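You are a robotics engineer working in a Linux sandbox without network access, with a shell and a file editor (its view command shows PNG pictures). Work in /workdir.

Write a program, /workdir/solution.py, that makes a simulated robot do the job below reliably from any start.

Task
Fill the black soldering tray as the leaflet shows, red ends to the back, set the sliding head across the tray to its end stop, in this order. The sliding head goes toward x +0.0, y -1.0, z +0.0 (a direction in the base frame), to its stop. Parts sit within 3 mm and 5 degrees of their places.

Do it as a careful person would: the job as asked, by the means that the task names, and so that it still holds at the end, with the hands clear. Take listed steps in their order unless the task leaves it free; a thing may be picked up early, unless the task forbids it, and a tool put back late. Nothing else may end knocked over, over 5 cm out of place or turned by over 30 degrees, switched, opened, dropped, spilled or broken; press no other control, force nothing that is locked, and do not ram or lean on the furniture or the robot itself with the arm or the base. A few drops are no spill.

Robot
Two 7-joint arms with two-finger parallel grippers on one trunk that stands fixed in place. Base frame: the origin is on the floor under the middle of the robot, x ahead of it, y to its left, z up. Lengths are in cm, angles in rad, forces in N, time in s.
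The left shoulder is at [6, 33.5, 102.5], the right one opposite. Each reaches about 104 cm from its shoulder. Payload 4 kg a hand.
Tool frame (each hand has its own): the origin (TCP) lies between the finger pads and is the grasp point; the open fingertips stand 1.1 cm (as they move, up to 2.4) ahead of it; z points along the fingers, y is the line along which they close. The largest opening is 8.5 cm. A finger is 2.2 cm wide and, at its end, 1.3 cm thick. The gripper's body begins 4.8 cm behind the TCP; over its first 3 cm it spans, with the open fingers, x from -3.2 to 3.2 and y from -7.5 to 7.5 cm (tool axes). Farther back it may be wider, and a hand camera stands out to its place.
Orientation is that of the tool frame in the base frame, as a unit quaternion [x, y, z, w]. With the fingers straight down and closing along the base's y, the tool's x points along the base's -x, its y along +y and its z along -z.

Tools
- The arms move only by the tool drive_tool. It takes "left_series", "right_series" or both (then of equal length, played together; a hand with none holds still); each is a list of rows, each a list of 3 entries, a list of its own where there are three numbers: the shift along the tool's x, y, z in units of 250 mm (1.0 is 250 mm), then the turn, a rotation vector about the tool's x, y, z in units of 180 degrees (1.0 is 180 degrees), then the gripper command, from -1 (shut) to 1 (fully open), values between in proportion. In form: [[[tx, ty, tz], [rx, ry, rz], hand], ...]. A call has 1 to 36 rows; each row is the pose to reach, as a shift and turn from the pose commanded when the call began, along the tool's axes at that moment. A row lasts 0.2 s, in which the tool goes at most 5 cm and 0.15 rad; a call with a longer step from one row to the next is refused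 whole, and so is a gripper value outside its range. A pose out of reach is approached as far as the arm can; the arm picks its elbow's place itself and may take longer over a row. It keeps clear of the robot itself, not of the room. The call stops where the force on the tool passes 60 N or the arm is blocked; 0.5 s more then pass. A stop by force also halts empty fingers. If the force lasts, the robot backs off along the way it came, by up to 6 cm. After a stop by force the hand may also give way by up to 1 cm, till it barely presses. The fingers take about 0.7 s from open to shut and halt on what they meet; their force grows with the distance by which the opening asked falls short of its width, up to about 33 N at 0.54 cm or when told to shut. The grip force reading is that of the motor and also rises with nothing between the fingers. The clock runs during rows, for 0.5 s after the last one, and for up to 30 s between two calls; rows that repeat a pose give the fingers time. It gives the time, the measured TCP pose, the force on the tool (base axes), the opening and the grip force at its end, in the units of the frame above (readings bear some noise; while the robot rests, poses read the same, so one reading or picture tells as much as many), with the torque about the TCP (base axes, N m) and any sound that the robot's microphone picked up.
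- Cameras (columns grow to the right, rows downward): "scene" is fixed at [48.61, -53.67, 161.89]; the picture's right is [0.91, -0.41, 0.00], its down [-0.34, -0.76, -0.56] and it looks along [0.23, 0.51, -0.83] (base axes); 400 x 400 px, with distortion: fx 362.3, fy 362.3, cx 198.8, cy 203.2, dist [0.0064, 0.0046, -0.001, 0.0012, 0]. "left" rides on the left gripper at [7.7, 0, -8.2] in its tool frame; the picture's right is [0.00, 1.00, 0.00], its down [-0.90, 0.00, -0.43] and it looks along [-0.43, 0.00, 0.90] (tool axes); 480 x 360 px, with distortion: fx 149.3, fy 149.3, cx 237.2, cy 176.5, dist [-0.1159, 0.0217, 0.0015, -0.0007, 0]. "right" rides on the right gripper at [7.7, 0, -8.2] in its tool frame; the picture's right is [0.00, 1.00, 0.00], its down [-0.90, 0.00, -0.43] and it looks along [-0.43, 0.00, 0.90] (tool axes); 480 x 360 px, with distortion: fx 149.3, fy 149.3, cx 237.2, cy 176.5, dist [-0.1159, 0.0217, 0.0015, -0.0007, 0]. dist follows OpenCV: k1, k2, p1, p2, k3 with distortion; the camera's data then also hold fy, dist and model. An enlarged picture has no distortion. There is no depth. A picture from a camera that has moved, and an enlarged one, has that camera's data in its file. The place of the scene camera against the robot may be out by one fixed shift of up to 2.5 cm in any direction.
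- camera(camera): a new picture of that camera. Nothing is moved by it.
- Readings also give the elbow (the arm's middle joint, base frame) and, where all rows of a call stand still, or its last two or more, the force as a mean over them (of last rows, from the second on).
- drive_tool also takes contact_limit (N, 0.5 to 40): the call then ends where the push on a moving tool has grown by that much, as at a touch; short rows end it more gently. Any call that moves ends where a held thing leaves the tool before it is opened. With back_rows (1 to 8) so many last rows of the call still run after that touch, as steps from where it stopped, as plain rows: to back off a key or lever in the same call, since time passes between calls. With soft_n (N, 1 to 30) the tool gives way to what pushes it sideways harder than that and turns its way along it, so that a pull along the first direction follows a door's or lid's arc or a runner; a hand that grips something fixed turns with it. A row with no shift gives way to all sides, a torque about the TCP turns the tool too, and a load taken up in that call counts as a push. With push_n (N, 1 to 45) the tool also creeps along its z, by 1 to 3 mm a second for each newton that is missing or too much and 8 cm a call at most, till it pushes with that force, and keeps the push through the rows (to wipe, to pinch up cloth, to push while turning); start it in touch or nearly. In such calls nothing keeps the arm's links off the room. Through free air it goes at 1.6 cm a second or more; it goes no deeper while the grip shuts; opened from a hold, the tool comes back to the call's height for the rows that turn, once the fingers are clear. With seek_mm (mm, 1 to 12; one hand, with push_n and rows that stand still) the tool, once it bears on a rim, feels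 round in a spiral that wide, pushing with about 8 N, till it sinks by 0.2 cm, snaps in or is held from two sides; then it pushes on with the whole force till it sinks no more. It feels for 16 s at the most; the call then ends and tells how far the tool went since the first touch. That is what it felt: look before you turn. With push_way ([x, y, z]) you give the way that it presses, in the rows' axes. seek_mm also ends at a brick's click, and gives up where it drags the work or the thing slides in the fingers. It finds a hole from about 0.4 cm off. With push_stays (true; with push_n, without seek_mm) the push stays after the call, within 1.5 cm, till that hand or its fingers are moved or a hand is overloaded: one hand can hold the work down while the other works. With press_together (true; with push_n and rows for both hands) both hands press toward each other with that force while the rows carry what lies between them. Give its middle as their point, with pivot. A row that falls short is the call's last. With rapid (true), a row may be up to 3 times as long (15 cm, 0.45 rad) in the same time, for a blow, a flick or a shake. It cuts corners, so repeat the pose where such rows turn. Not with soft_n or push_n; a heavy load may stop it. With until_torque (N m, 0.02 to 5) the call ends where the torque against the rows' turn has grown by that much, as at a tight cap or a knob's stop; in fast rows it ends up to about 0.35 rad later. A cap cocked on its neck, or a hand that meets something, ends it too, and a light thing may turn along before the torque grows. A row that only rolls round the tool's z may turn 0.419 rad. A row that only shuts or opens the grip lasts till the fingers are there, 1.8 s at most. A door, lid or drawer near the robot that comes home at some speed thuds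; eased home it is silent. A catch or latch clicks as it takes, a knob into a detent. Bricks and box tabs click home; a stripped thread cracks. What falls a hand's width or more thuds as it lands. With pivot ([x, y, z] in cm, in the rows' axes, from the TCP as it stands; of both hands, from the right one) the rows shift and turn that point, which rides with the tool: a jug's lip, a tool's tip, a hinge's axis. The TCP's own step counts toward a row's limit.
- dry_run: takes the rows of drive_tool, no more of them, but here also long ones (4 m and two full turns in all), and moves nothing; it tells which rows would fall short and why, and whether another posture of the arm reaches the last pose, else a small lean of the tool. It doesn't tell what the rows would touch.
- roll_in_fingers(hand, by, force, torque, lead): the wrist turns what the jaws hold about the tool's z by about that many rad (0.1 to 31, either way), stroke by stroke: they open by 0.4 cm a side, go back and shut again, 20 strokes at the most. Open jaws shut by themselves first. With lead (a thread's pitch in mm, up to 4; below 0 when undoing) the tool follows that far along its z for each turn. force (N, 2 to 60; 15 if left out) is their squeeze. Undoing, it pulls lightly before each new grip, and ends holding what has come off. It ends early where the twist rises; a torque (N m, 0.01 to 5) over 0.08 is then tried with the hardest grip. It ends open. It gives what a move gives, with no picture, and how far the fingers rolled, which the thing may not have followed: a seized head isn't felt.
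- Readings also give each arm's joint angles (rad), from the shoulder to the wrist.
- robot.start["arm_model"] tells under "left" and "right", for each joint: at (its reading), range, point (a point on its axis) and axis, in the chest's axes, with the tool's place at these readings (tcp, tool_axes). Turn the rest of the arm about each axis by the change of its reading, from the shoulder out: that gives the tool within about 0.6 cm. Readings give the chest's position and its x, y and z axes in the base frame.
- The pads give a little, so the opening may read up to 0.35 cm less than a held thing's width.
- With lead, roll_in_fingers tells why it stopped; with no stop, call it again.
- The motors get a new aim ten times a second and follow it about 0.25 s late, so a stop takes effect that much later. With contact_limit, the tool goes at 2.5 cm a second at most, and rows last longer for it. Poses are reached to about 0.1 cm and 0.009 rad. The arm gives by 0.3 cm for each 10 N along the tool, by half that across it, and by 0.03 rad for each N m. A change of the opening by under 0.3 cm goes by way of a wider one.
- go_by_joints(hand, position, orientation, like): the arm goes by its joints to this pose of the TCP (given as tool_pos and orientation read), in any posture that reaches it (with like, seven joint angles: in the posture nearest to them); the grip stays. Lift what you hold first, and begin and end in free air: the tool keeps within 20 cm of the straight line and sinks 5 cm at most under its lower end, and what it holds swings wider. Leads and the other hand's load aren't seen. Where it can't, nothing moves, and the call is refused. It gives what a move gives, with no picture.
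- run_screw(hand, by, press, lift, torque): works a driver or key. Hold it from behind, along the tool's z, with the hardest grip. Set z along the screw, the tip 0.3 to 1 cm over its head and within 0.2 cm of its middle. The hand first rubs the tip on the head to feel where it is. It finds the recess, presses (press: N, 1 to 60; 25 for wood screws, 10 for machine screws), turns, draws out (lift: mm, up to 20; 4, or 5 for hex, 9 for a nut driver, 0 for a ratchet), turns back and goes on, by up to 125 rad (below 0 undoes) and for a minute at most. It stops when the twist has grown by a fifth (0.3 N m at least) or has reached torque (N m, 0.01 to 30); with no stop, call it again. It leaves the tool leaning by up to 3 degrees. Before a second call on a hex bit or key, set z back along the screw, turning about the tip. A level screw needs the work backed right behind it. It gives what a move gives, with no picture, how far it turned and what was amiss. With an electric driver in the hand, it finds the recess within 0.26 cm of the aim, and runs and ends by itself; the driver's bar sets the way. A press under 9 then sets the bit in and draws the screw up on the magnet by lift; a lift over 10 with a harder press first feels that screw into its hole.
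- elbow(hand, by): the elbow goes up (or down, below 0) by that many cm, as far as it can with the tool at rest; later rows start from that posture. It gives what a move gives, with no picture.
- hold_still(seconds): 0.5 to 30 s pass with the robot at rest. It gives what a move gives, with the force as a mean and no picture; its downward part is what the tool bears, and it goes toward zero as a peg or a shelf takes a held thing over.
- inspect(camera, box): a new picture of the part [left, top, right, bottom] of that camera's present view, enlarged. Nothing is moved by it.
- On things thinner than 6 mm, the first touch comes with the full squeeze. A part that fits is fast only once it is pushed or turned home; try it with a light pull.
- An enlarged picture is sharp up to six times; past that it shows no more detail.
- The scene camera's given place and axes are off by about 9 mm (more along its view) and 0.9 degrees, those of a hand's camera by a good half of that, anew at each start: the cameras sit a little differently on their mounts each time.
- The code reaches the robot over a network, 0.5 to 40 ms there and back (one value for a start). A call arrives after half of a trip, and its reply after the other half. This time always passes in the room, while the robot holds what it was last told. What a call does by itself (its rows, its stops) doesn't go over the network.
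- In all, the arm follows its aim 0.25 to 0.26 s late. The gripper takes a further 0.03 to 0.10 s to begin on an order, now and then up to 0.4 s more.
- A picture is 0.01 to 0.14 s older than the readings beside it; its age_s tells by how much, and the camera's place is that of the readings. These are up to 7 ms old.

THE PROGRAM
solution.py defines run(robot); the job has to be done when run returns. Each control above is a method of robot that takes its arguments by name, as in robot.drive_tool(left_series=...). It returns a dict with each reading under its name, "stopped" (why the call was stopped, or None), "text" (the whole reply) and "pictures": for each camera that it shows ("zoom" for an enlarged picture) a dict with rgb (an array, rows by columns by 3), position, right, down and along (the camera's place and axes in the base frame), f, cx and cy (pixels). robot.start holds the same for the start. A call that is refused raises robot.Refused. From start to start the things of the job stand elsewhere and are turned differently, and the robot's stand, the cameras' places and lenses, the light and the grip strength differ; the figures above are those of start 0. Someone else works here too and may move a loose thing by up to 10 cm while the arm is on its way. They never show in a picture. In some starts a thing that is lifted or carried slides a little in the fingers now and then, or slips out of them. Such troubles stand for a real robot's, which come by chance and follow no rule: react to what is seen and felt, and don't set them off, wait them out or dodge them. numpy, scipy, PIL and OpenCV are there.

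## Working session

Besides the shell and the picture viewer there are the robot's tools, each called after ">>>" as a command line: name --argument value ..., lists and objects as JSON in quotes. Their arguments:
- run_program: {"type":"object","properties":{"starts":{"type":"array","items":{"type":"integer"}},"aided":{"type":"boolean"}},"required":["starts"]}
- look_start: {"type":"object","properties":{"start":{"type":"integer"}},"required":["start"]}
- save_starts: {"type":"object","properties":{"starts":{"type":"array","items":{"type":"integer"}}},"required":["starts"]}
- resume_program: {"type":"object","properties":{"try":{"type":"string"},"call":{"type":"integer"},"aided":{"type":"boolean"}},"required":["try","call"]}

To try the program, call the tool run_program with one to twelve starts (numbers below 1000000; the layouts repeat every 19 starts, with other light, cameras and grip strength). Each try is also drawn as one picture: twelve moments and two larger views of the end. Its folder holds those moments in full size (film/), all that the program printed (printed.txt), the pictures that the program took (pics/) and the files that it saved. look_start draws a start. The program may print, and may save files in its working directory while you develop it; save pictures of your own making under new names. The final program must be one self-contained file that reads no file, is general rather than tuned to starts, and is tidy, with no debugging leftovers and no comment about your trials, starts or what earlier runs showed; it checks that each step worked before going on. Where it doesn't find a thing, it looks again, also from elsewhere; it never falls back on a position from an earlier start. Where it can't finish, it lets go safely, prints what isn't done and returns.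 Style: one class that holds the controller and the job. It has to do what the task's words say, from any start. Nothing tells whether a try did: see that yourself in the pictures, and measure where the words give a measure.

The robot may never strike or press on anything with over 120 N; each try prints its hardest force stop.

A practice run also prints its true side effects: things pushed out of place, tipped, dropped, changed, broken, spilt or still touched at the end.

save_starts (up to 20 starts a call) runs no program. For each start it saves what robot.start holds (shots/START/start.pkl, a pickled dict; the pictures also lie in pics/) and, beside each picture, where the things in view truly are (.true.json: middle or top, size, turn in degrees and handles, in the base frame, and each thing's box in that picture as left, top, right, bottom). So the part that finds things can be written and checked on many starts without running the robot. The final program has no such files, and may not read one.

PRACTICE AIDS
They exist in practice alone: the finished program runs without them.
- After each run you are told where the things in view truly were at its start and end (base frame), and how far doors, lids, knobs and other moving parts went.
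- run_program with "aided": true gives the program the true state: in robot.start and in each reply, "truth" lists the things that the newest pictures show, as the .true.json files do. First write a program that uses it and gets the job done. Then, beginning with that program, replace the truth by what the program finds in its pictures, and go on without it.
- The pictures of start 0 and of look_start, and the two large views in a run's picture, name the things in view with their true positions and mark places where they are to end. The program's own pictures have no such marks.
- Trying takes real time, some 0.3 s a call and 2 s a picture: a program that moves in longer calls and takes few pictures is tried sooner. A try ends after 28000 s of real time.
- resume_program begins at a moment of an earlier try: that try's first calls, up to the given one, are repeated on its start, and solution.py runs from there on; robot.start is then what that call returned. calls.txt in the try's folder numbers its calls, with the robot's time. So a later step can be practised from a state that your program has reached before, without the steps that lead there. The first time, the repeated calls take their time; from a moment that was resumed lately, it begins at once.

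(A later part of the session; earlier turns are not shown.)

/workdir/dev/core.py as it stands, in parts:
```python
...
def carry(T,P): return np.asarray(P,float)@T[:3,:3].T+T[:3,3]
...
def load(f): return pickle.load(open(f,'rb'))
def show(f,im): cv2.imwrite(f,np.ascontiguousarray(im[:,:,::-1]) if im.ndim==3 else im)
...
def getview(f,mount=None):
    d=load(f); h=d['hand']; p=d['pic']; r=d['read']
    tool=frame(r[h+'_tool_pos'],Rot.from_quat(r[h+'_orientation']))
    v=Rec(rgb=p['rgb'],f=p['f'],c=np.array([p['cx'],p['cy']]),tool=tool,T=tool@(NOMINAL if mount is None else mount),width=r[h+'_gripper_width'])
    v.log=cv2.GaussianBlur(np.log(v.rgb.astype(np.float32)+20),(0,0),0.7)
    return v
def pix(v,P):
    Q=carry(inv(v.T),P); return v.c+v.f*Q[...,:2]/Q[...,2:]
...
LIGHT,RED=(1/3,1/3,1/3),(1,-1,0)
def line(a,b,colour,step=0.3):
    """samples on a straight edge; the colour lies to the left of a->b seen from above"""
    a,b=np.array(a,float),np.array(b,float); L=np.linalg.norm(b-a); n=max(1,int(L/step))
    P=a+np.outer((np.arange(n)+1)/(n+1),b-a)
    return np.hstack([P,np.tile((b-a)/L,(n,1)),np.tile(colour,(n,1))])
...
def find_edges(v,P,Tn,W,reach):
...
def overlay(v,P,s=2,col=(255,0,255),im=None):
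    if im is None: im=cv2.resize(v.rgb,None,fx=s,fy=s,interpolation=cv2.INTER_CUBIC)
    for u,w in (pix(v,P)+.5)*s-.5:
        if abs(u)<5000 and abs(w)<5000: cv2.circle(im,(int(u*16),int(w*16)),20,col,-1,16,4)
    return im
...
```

View /tmp/a.png

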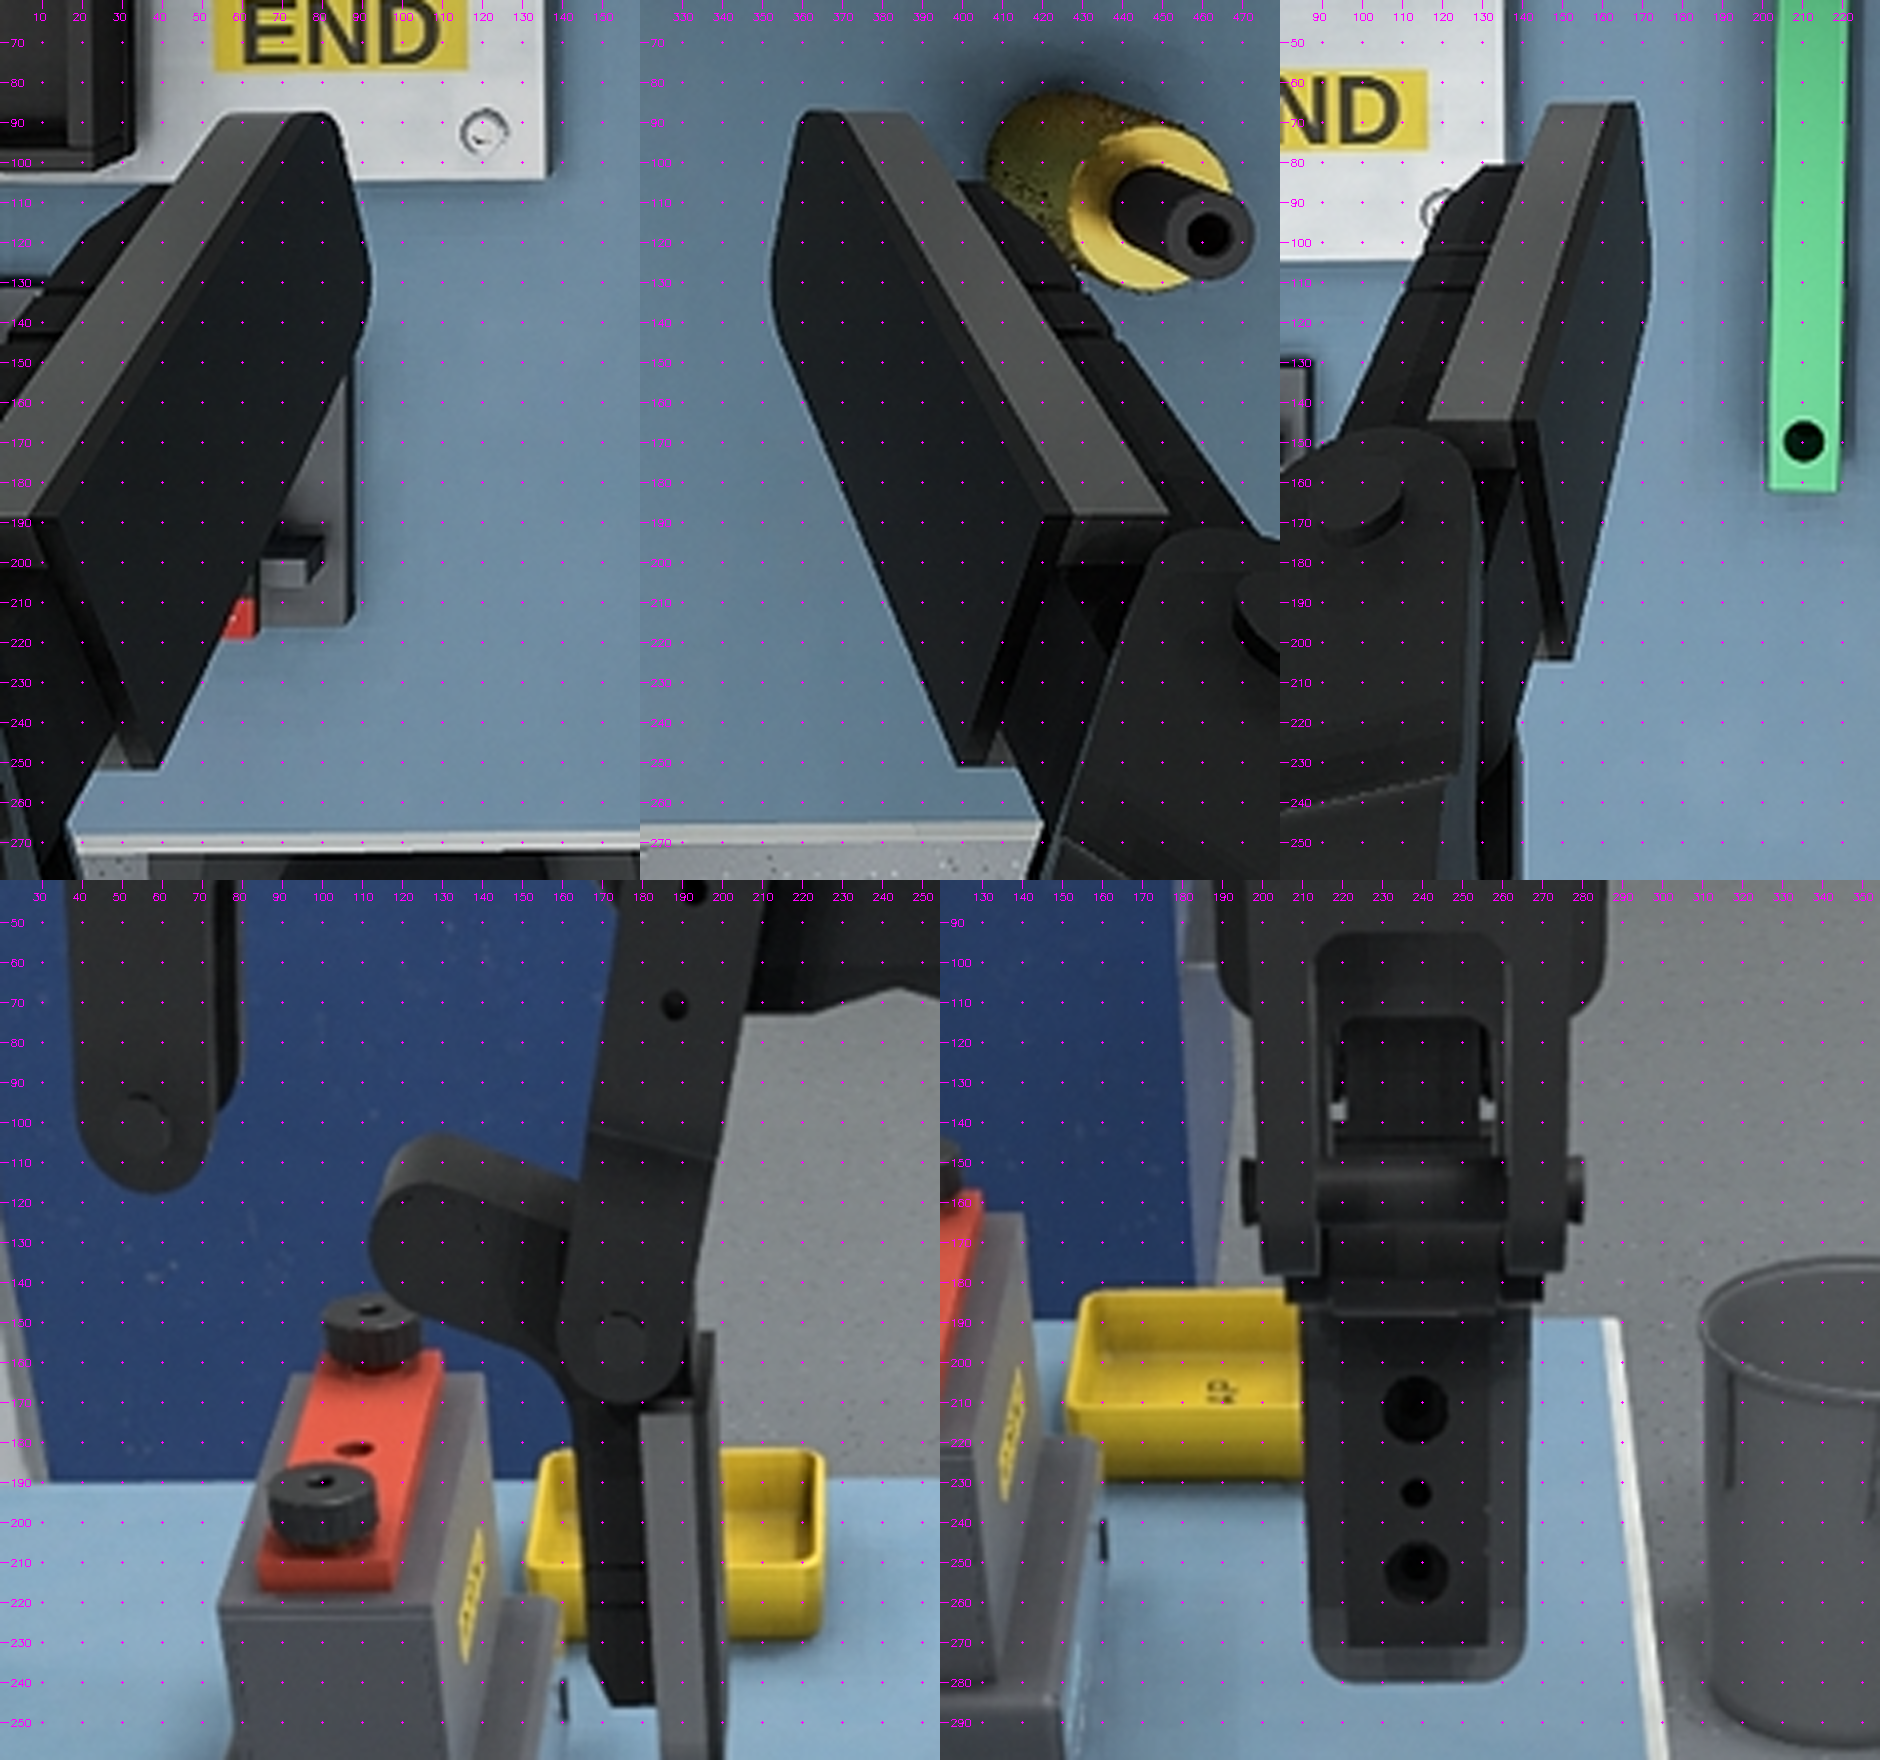

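```bash
cd /workdir; cat > dev/fing.py <<'EOF'
exec(open('/workdir/dev/core.py').read())
M=load('/workdir/dev/mounts1.pkl'); R='/workdir/runs/006_start1/'
DARK=-np.array(LIGHT)
def pads(w,tip,hw=1.1,L=3.75,th=.65,hw2=1.1):
    E=[]
    for s in (1,-1):
        y=s*w/2; yo=y+s*th
        ch=[(hw,yo,tip-2.0),(hw2,yo,tip-.5),None,(hw2-.4,y,tip),(-hw2+.4,y,tip),None,(-hw2,y,tip-.5),(-hw,y,tip-L+.1),None,(hw2-.12,yo-s*.05,tip-.12),(hw2-.12,y+s*.05,tip-.12),None,(-hw,y,tip-L),(-hw,y+s*.35,tip-L)]
        ch[0]=(hw2,yo,tip-1.0)
        for a,b in zip(ch,ch[1:]):
            if a is not None and b is not None:
                E.append(line(a,b,DARK,.1) if s<0 else line(b,a,DARK,.1))
    return np.vstack(E)
ims=[]
for i in range(4):
    v=getview(R+f'fing{i}_z.pkl',M['right'])
    z=np.array([v.width,1.1+(0,1.05,1.25,1.35)[i],1.1,3.75,.65,1.1])
    for reach in (8,5,3,2):
        E=pads(*z); 
        q,n,st,ins=find_edges(v,carry(v.tool,E[:,:3]),E[:,3:6]@v.tool[:3,:3].T,E[:,6:9],reach)
        ok=st>.03
        def f(x):
            E2=pads(*x[:6])
            if len(E2)!=len(E): 
                return np.full(ok.sum()+3,1e3)
            return np.r_[((pix(v,carry(v.tool,E2[:,:3]+[x[6],x[7],0]))-q)*n).sum(1)[ok],(x[2]-1.1)*30,x[6]*1,x[7]*1]
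        s=least_squares(f,np.r_[z,0,0] if reach==8 else s.x,loss='soft_l1',f_scale=.5); z=s.x[:6]
    print(v.width,s.x,ok.mean(),np.median(abs(s.fun)))
    ims.append(overlay(v,carry(v.tool,pads(*z)[:,:3]+[s.x[6],s.x[7],0])))
show('/tmp/a.png',np.vstack([np.hstack(ims[:2]),np.hstack(ims[2:])]))
EOF
python3 dev/fing.py
```

```text
8.52 [8.634 1.045 1.094 3.705 0.65  1.15  0.023 0.022] 0.16379310344827586 0.13259122534477671
5.1 [5.1  2.15 1.1  3.75 0.65 1.1  0.   0.  ] 0.017241379310344827 0.0
3.63 [ 3.69   2.419  1.102  3.748  0.727  1.05   0.12  -0.023] 0.16379310344827586 1.0529383372394157
1.69 [1.813 2.417 1.1   3.711 0.619 1.12  0.    0.   ] 0.008620689655172414 1.0415532376705994e-10
```

View /tmp/a.png

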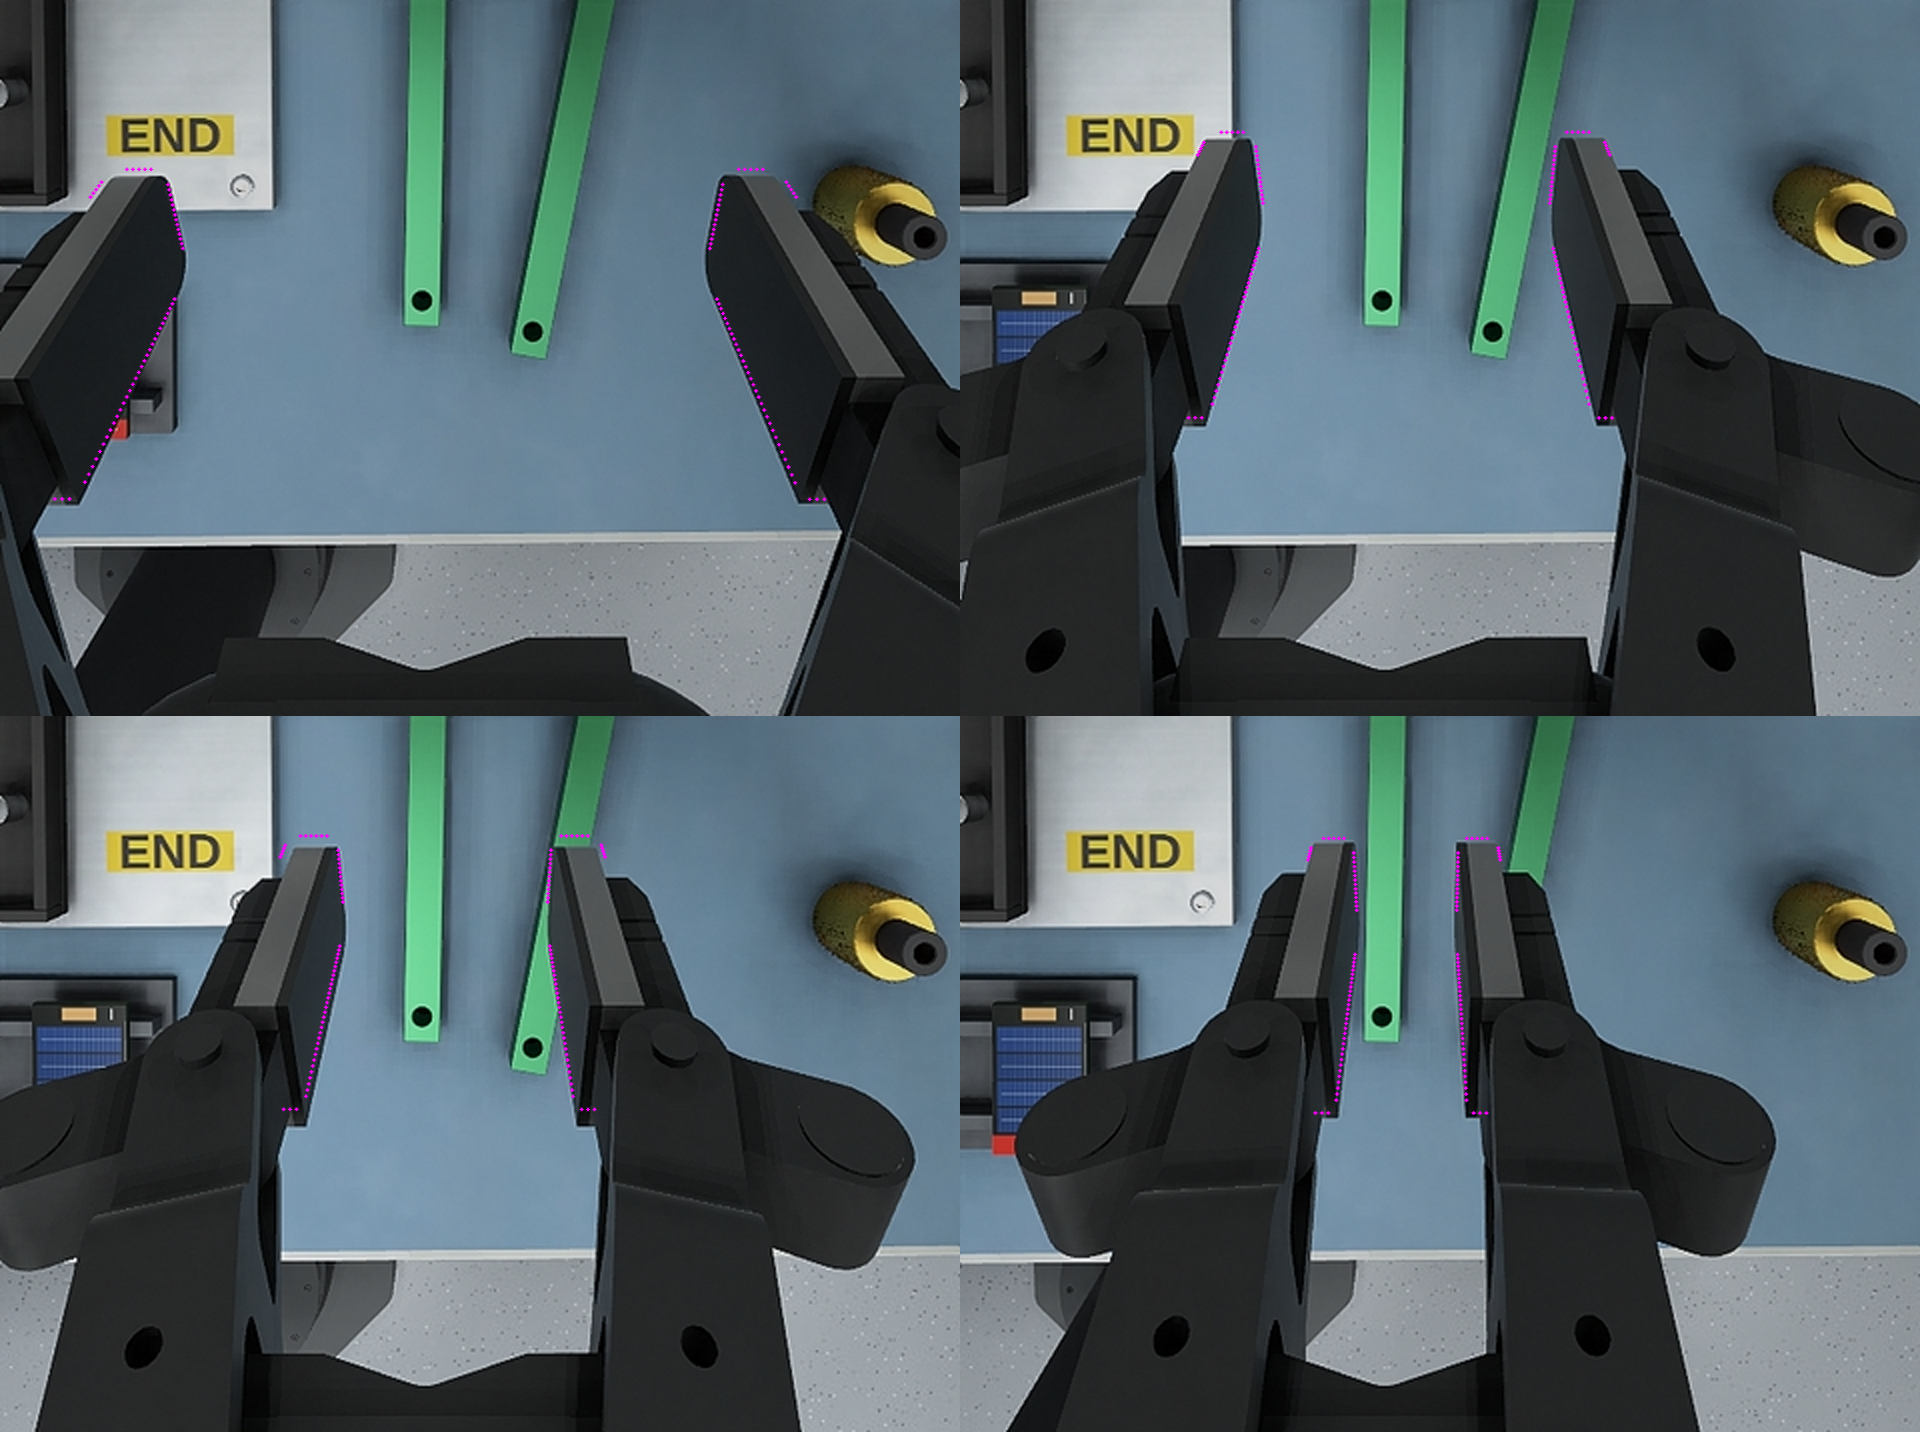

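```bash
cd /workdir; ls -la . dev runs; cat dev/base.py; cat dev/core.py
```

```text
.:
total 32
drwxr-xr-x  7 agent agent 4096 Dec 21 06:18 .
drwxr-xr-x 22 root  root  4096 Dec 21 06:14 ..
drwxr-xr-x  2 agent agent 4096 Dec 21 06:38 dev
drwxr-xr-x  2 agent agent 4096 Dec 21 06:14 pics
drwxr-xr-x  7 agent agent 4096 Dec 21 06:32 runs
drwxr-xr-x 21 agent agent 4096 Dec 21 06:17 shots
-rw-r--r--  1 agent agent 2907 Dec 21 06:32 solution.py
drwxr-xr-x  3 agent agent 4096 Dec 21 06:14 start0

dev:
total 52
drwxr-xr-x 2 agent agent 4096 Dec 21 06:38 .
drwxr-xr-x 7 agent agent 4096 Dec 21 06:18 ..
-rw-r--r-- 1 agent agent 3412 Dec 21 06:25 base.py
-rw-r--r-- 1 agent agent 7129 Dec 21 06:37 core.py
-rw-r--r-- 1 agent agent 1562 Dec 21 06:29 edge.py
-rw-r--r-- 1 agent agent 1503 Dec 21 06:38 fing.py
-rw-r--r-- 1 agent agent 4706 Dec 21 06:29 fit_tray.py
-rw-r--r-- 1 agent agent 1435 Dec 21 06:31 he.py
-rw-r--r-- 1 agent agent  363 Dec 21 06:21 mont.py
-rw-r--r-- 1 agent agent  491 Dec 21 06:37 mounts1.pkl
-rw-r--r-- 1 agent agent 1699 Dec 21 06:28 util.py

runs:
total 28
drwxr-xr-x 7 agent agent 4096 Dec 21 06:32 .
drwxr-xr-x 7 agent agent 4096 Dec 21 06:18 ..
drwxr-xr-x 3 agent agent 4096 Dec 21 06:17 002_start1
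drwxr-xr-x 4 agent agent 4096 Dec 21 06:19 003_start1
drwxr-xr-x 4 agent agent 4096 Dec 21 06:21 004_start1
drwxr-xr-x 4 agent agent 4096 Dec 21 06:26 005_start1
drwxr-xr-x 4 agent agent 4096 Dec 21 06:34 006_start1
import numpy as np, cv2, pickle
from scipy.spatial.transform import Rotation as Rot

def lean(psi=0.0, th=0.0):
    """fingers lean th degrees toward azimuth psi; camera on the leading (upper) side"""
    return Rot.from_euler('z', psi, degrees=True) * Rot.from_euler('y', -th, degrees=True) * Rot.from_quat([1,0,0,0])

def project(pic,P):
    P=np.atleast_2d(np.array(P,float))-pic['position']
    z=P@pic['along']; x=P@pic['right']/z; y=P@pic['down']/z
    if 'dist' in pic:
        k1,k2,p1,p2,k3=pic['dist']; r2=x*x+y*y; g=1+k1*r2+k2*r2**2+k3*r2**3
        x,y=x*g+2*p1*x*y+p2*(r2+2*x*x), y*g+p1*(r2+2*y*y)+2*p2*x*y
    return np.stack([pic['cx']+pic['f']*x,pic['cy']+pic.get('fy',pic['f'])*y],1)

def fk(m,q,chest):
    R=np.eye(3); t=np.zeros(3)
    for a,p,q0,qi in zip(m['axis'],m['point'],m['at'],q):
        a=np.array(a);p=np.array(p)
        Ri=Rot.from_rotvec(a/np.linalg.norm(a)*(qi-q0)).as_matrix()
        t=t+R@(p-Ri@p); R=R@Ri
    return R@np.array(m['tcp'])+t+chest, Rot.from_matrix(R@np.array(m['tool_axes']).T)

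class Base:
    def __init__(s, robot):
        s.robot = robot; s.r = robot.start
        s.grip = {'left':1.0,'right':1.0}
        s.cmd={h:s.pose(h) for h in s.grip}
        s.log=[]
    def pose(s,h):
        return np.array(s.r[h+'_tool_pos'],float), Rot.from_quat(s.r[h+'_orientation'])
    def report(s,h,tag='move'):
        p,R=s.cmd[h]; p1,R1=s.pose(h)
        p2,R2=fk(s.robot.start['arm_model'][h],s.r[h+'_joint angles'],np.array(s.r['chest position']))
        print(tag,h,np.round(p,2),'d',np.round(p1-p,2),np.round((R1*R.inv()).as_rotvec(),4),'fk',np.round(p2-p,2),np.round((R2*R.inv()).as_rotvec(),4),s.r['stopped'],s.r[h+'_ft_force'],s.r[h+'_gripper_width'],s.r[h+'_joint angles'],'t',s.r['time'])
    def joints(s,h,p,R,like):
        s.r=s.robot.go_by_joints(hand=h,position=list(map(float,p)),orientation=R.as_quat().tolist(),like=like)
        s.cmd[h]=(np.array(p,float),R); s.report(h,'joints')
    def move(s,h,p,R=None,grip=None,step=4.0,turn=0.13,hold=1,via=None,**kw):
        p0,R0=s.cmd[h]
        R=R0 if R is None else R
        if grip is not None: s.grip[h]=grip
        d=R0.inv().apply(np.array(p,float)-p0); w=(R0.inv()*R).as_rotvec()
        n=max(1,int(np.ceil(max(np.linalg.norm(d)/step,np.linalg.norm(w)/turn))))
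        rows=[[list(d*k/n/25),list(w*k/n/np.pi),s.grip[h]] for k in range(1,n+1)]
        rows+= [rows[-1]]*hold
        s.r=s.robot.drive_tool(**{h+'_series':rows},**kw)
        s.cmd[h]=(np.array(p,float),R)
        s.report(h)
        if s.r['stopped'] or np.linalg.norm(s.pose(h)[0]-p)>1: 
            print(s.r['text']); s.cmd[h]=s.pose(h)
        return s.r
    def save(s,name,r,key,h=None):
        pic=r['pictures'][key]
        cv2.imwrite(name+'.png',pic['rgb'][:,:,::-1])
        d=dict(pic=pic,truth=r.get('truth'),read={k:v for k,v in s.r.items() if k not in('pictures','truth')},cmd={k:(v[0],v[1].as_quat()) for k,v in s.cmd.items()},hand=h)
        pickle.dump(d,open(name+'.pkl','wb'))
    def shot(s,h,name):
        r=s.robot.camera(camera=h); s.save(name,r,h,h); s.last=r['pictures'][h]; return s.last
    def zoom(s,h,name,P,half=40):
        W,H=(400,400) if h=='scene' else (480,360)
        u,v=project(s.last,P)[0]; hv=half*H/W
        u=np.clip(u,half,W-half); v=np.clip(v,hv,H-hv)
        z=s.robot.inspect(camera=h,box=[int(u-half),int(v-hv),int(u+half),int(v+hv)])
        s.save(name,z,'zoom',h)
import numpy as np, cv2, pickle
from types import SimpleNamespace as Rec
from scipy.spatial.transform import Rotation as Rot
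from scipy.optimize import least_squares
np.set_printoptions(suppress=True,precision=3,linewidth=160)
def frame(position=(0,0,0), rotation=None):
    T=np.eye(4); T[:3,3]=position
    if rotation is not None: T[:3,:3]=rotation.as_matrix()
    return T
def twist(x): return frame(x[:3],Rot.from_rotvec(x[3:6]))
def untwist(T): return np.r_[T[:3,3],Rot.from_matrix(T[:3,:3]).as_rotvec()]
inv=np.linalg.inv
def carry(T,P): return np.asarray(P,float)@T[:3,:3].T+T[:3,3]
def flat(p,yaw): return frame(p,Rot.from_euler('z',yaw,degrees=True))
def yaw_of(T): return np.degrees(np.arctan2(T[1,0],T[0,0]))
def load(f): return pickle.load(open(f,'rb'))
def show(f,im): cv2.imwrite(f,np.ascontiguousarray(im[:,:,::-1]) if im.ndim==3 else im)
NOMINAL=frame([7.7,0,-8.2],Rot.from_matrix(np.array([[0,1,0],[-.9026,0,-.4305],[-.4305,0,.9026]]).T))
def getview(f,mount=None):
    d=load(f); h=d['hand']; p=d['pic']; r=d['read']
    tool=frame(r[h+'_tool_pos'],Rot.from_quat(r[h+'_orientation']))
    v=Rec(rgb=p['rgb'],f=p['f'],c=np.array([p['cx'],p['cy']]),tool=tool,T=tool@(NOMINAL if mount is None else mount),width=r[h+'_gripper_width'])
    v.log=cv2.GaussianBlur(np.log(v.rgb.astype(np.float32)+20),(0,0),0.7)
    return v
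def pix(v,P):
    Q=carry(inv(v.T),P); return v.c+v.f*Q[...,:2]/Q[...,2:]
def rays(v,uv):
    n=(np.asarray(uv,float)-v.c)/v.f
    return np.concatenate([n,np.ones(n.shape[:-1]+(1,))],-1)@v.T[:3,:3].T
def onplane(v,uv,z):
    d=rays(v,uv); return v.T[:3,3]+d*(z-v.T[2,3])/d[...,2:]
def tri(obs):
    A=np.zeros((3,3));b=np.zeros(3)
    for v,uv in obs:
        d=rays(v,uv); d/=np.linalg.norm(d); M=np.eye(3)-np.outer(d,d); A+=M; b+=M@v.T[:3,3]
    P=np.linalg.solve(A,b)
    return P,[np.round(pix(v,P)-uv,1).tolist() for v,uv in obs]
def ortho(v,T,x0,x1,y0,y1,res=0.02):
    X,Y=np.meshgrid(np.arange(x1,x0,-res),np.arange(y1,y0,-res),indexing='ij')
    uv=pix(v,carry(T,np.stack([X,Y,0*X],-1))).astype(np.float32)
    return cv2.remap(v.rgb,uv[...,0],uv[...,1],cv2.INTER_CUBIC)
def grid(im,x1,y1,res,step=1):
    im=im.copy()
    for x in np.arange(np.floor(x1),x1-im.shape[0]*res,-step):
        r=int(round((x1-x)/res)); cv2.line(im,(0,r),(12,r),(255,255,0),1); cv2.putText(im,f'{x:g}',(14,r+4),0,0.4,(255,255,0))
    for y in np.arange(np.floor(y1),y1-im.shape[1]*res,-step):
        c=int(round((y1-y)/res)); cv2.line(im,(c,0),(c,12),(255,255,0),1); cv2.putText(im,f'{y:g}',(c-6,24),0,0.4,(255,255,0))
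    return im
LIGHT,RED=(1/3,1/3,1/3),(1,-1,0)
def line(a,b,colour,step=0.3):
    """samples on a straight edge; the colour lies to the left of a->b seen from above"""
    a,b=np.array(a,float),np.array(b,float); L=np.linalg.norm(b-a); n=max(1,int(L/step))
    P=a+np.outer((np.arange(n)+1)/(n+1),b-a)
    return np.hstack([P,np.tile((b-a)/L,(n,1)),np.tile(colour,(n,1))])
def outline(corners,z,colour,step=0.3):
    return np.vstack([line((*a,z),(*b,z),colour,step) for a,b in zip(corners,corners[1:]+corners[:1])])
def rectangle(x0,x1,y0,y1,z,colour,step=0.3): return outline([(x0,y0),(x1,y0),(x1,y1),(x0,y1)],z,colour,step)
def circle(c,r,colour,n=12):
    t=np.arange(n)*2*np.pi/n; N=np.stack([np.cos(t),np.sin(t),0*t],1)
    return np.hstack([c+r*N,np.cross((0,0,1),N),np.tile(colour,(n,1))])
def tray_edges():
    E=[]
    for y in (-9.3,-3.1,3.1,9.3):
        half=[(0.2,-1.86),(1.2,-1.86),(1.2,-2.26),(-1.2,-2.26),(-1.2,-1.86),(-0.2,-1.86),(-.2,-1.0)]
        for s in (1,-1):
            pts=[(.2,-1.0)]+half
            pts=[(s*a,y+s*b,0) for a,b in pts[::-1]]
            E+=[line(a,b,LIGHT) for a,b in zip(pts,pts[1:])]
            E.append(outline([(s*a,y+s*b) for a,b in [(5.12,-2.26),(6.52,-2.26),(6.52,2.26),(5.12,2.26),(5.12,1.86),(6.12,1.86),(6.12,-1.86),(5.12,-1.86)]],0,LIGHT))
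        E.append(rectangle(6.9,7.39,y-1.88,y+1.88,-.36,RED))
    for x in (-3.16,3.16):
        for y in (-13.1,13.1): E+= [circle((x,y,-.245),.595,LIGHT),circle((x,y,1.52),.3,LIGHT,8)]
    E.append(rectangle(-7.39,7.39,-14.98,14.98,-.36,-np.array(LIGHT),.8))
    return np.vstack(E)
def find_edges(v,P,Tn,W,reach):
    uv=pix(v,P); t=pix(v,P+.01*Tn)-uv; t/=np.linalg.norm(t,axis=1,keepdims=True)+1e-12
    n=np.stack([-t[:,1],t[:,0]],1)
    s=np.arange(-reach-.5,reach+.75,.5)
    q=(uv[:,None,None]+s[:,None,None]*n[:,None,None]+np.array([-1.5,0,1.5])[:,None]*t[:,None,None]).astype(np.float32).reshape(len(P),-1,2)
    prof=(cv2.remap(v.log,q[...,0],q[...,1],cv2.INTER_LINEAR,borderMode=cv2.BORDER_REPLICATE)*W[:,None]).sum(2).reshape(len(P),-1,3).mean(2)
    g=prof[:,:-2]-prof[:,2:]; s=s[1:-1]
    i=np.clip((g*np.exp(-.5*(s/reach)**2)).argmax(1),1,len(s)-2); r=np.arange(len(P))
    a,b,c=g[r,i-1],g[r,i],g[r,i+1]
    off=s[i]+.5*np.clip((a-c)/(2*(a-2*b+c)-1e-9),-1,1)
    inside=(uv>3).all(1)&(uv<np.array(v.rgb.shape[1::-1])-4).all(1)
    return uv+off[:,None]*n,n,np.where((b>=a)&(b>=c)&inside,b,0),inside
def fit(v,E,T,reaches=(.5,.3,.15,.08),sig=(1,1,1,.05,.05,.05)):
    T0=T.copy()
    for cm in reaches:
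        P=carry(T,E[:,:3]); d=np.linalg.norm(T[:3,3]-v.T[:3,3])
        q,n,st,ins=find_edges(v,P,E[:,3:6]@T[:3,:3].T,E[:,6:9],max(2,cm*v.f/d))
        ok=st>.03; q,n,L=q[ok],n[ok],E[ok,:3]
        for k in range(4):
            r=((pix(v,carry(T,L))-q)*n).sum(1)
            J=np.stack([(((pix(v,carry(T@twist(1e-4*e),L))-q)*n).sum(1)-r)/1e-4 for e in np.eye(6)],1)
            w=1/(1+(r/max(.5,1.5*np.median(abs(r))))**2); pr=1/np.array(sig)**2
            dx=-np.linalg.solve(J.T@(J*w[:,None])+np.diag(pr),J.T@(w*r)+pr*untwist(inv(T0)@T))
            T=T@twist(dx)
    return T,(abs(r)<1).sum()/ins.sum(),np.median(abs(r))
def overlay(v,P,s=2,col=(255,0,255),im=None):
    if im is None: im=cv2.resize(v.rgb,None,fx=s,fy=s,interpolation=cv2.INTER_CUBIC)
    for u,w in (pix(v,P)+.5)*s-.5:
        if abs(u)<5000 and abs(w)<5000: cv2.circle(im,(int(u*16),int(w*16)),20,col,-1,16,4)
    return im
def calibrate(files):
    E=tray_edges(); S=[]
    for f in files:
        v=getview(f); T,sc,m=fit(v,E,flat([70.5,-2,76.56],0),(.8,.5,.3,.15,.08)); S.append((v.tool,inv(v.T)@T)); print(f,sc,m,untwist(T))
    def f(z):
        M=NOMINAL@twist(z[:6]); Ti=inv(flat([70.5,-2,76.56],0)@twist(z[6:]))
        return np.concatenate([untwist(Ti@tool@M@C)*[1,1,1,30,30,30] for tool,C in S])
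    s=least_squares(f,np.zeros(12)); print(s.x,np.sqrt((s.fun.reshape(-1,6)**2).mean(0)))
    print('sd',np.sqrt(np.diag(inv(s.jac.T@s.jac)))*.04)
    return NOMINAL@twist(s.x[:6])
def crop(f,u0,v0,w,h,s=4,tick=20):
    im=load(f)['pic']['rgb'][v0:v0+h,u0:u0+w]
    im=cv2.resize(im,None,fx=s,fy=s,interpolation=cv2.INTER_CUBIC)
    for u in range((u0//tick+1)*tick,u0+w,tick):
        c=int((u-u0+.5)*s); cv2.line(im,(c,0),(c,8),(255,0,255),1); cv2.putText(im,str(u),(c-10,20),0,0.35,(255,0,255))
        for v in range((v0//tick+1)*tick,v0+h,tick): cv2.circle(im,(c,int((v-v0+.5)*s)),1,(255,0,255),-1)
    for v in range((v0//tick+1)*tick,v0+h,tick):
        c=int((v-v0+.5)*s); cv2.line(im,(0,c),(8,c),(255,0,255),1); cv2.putText(im,str(v),(10,c+4),0,0.35,(255,0,255))
    return im
```

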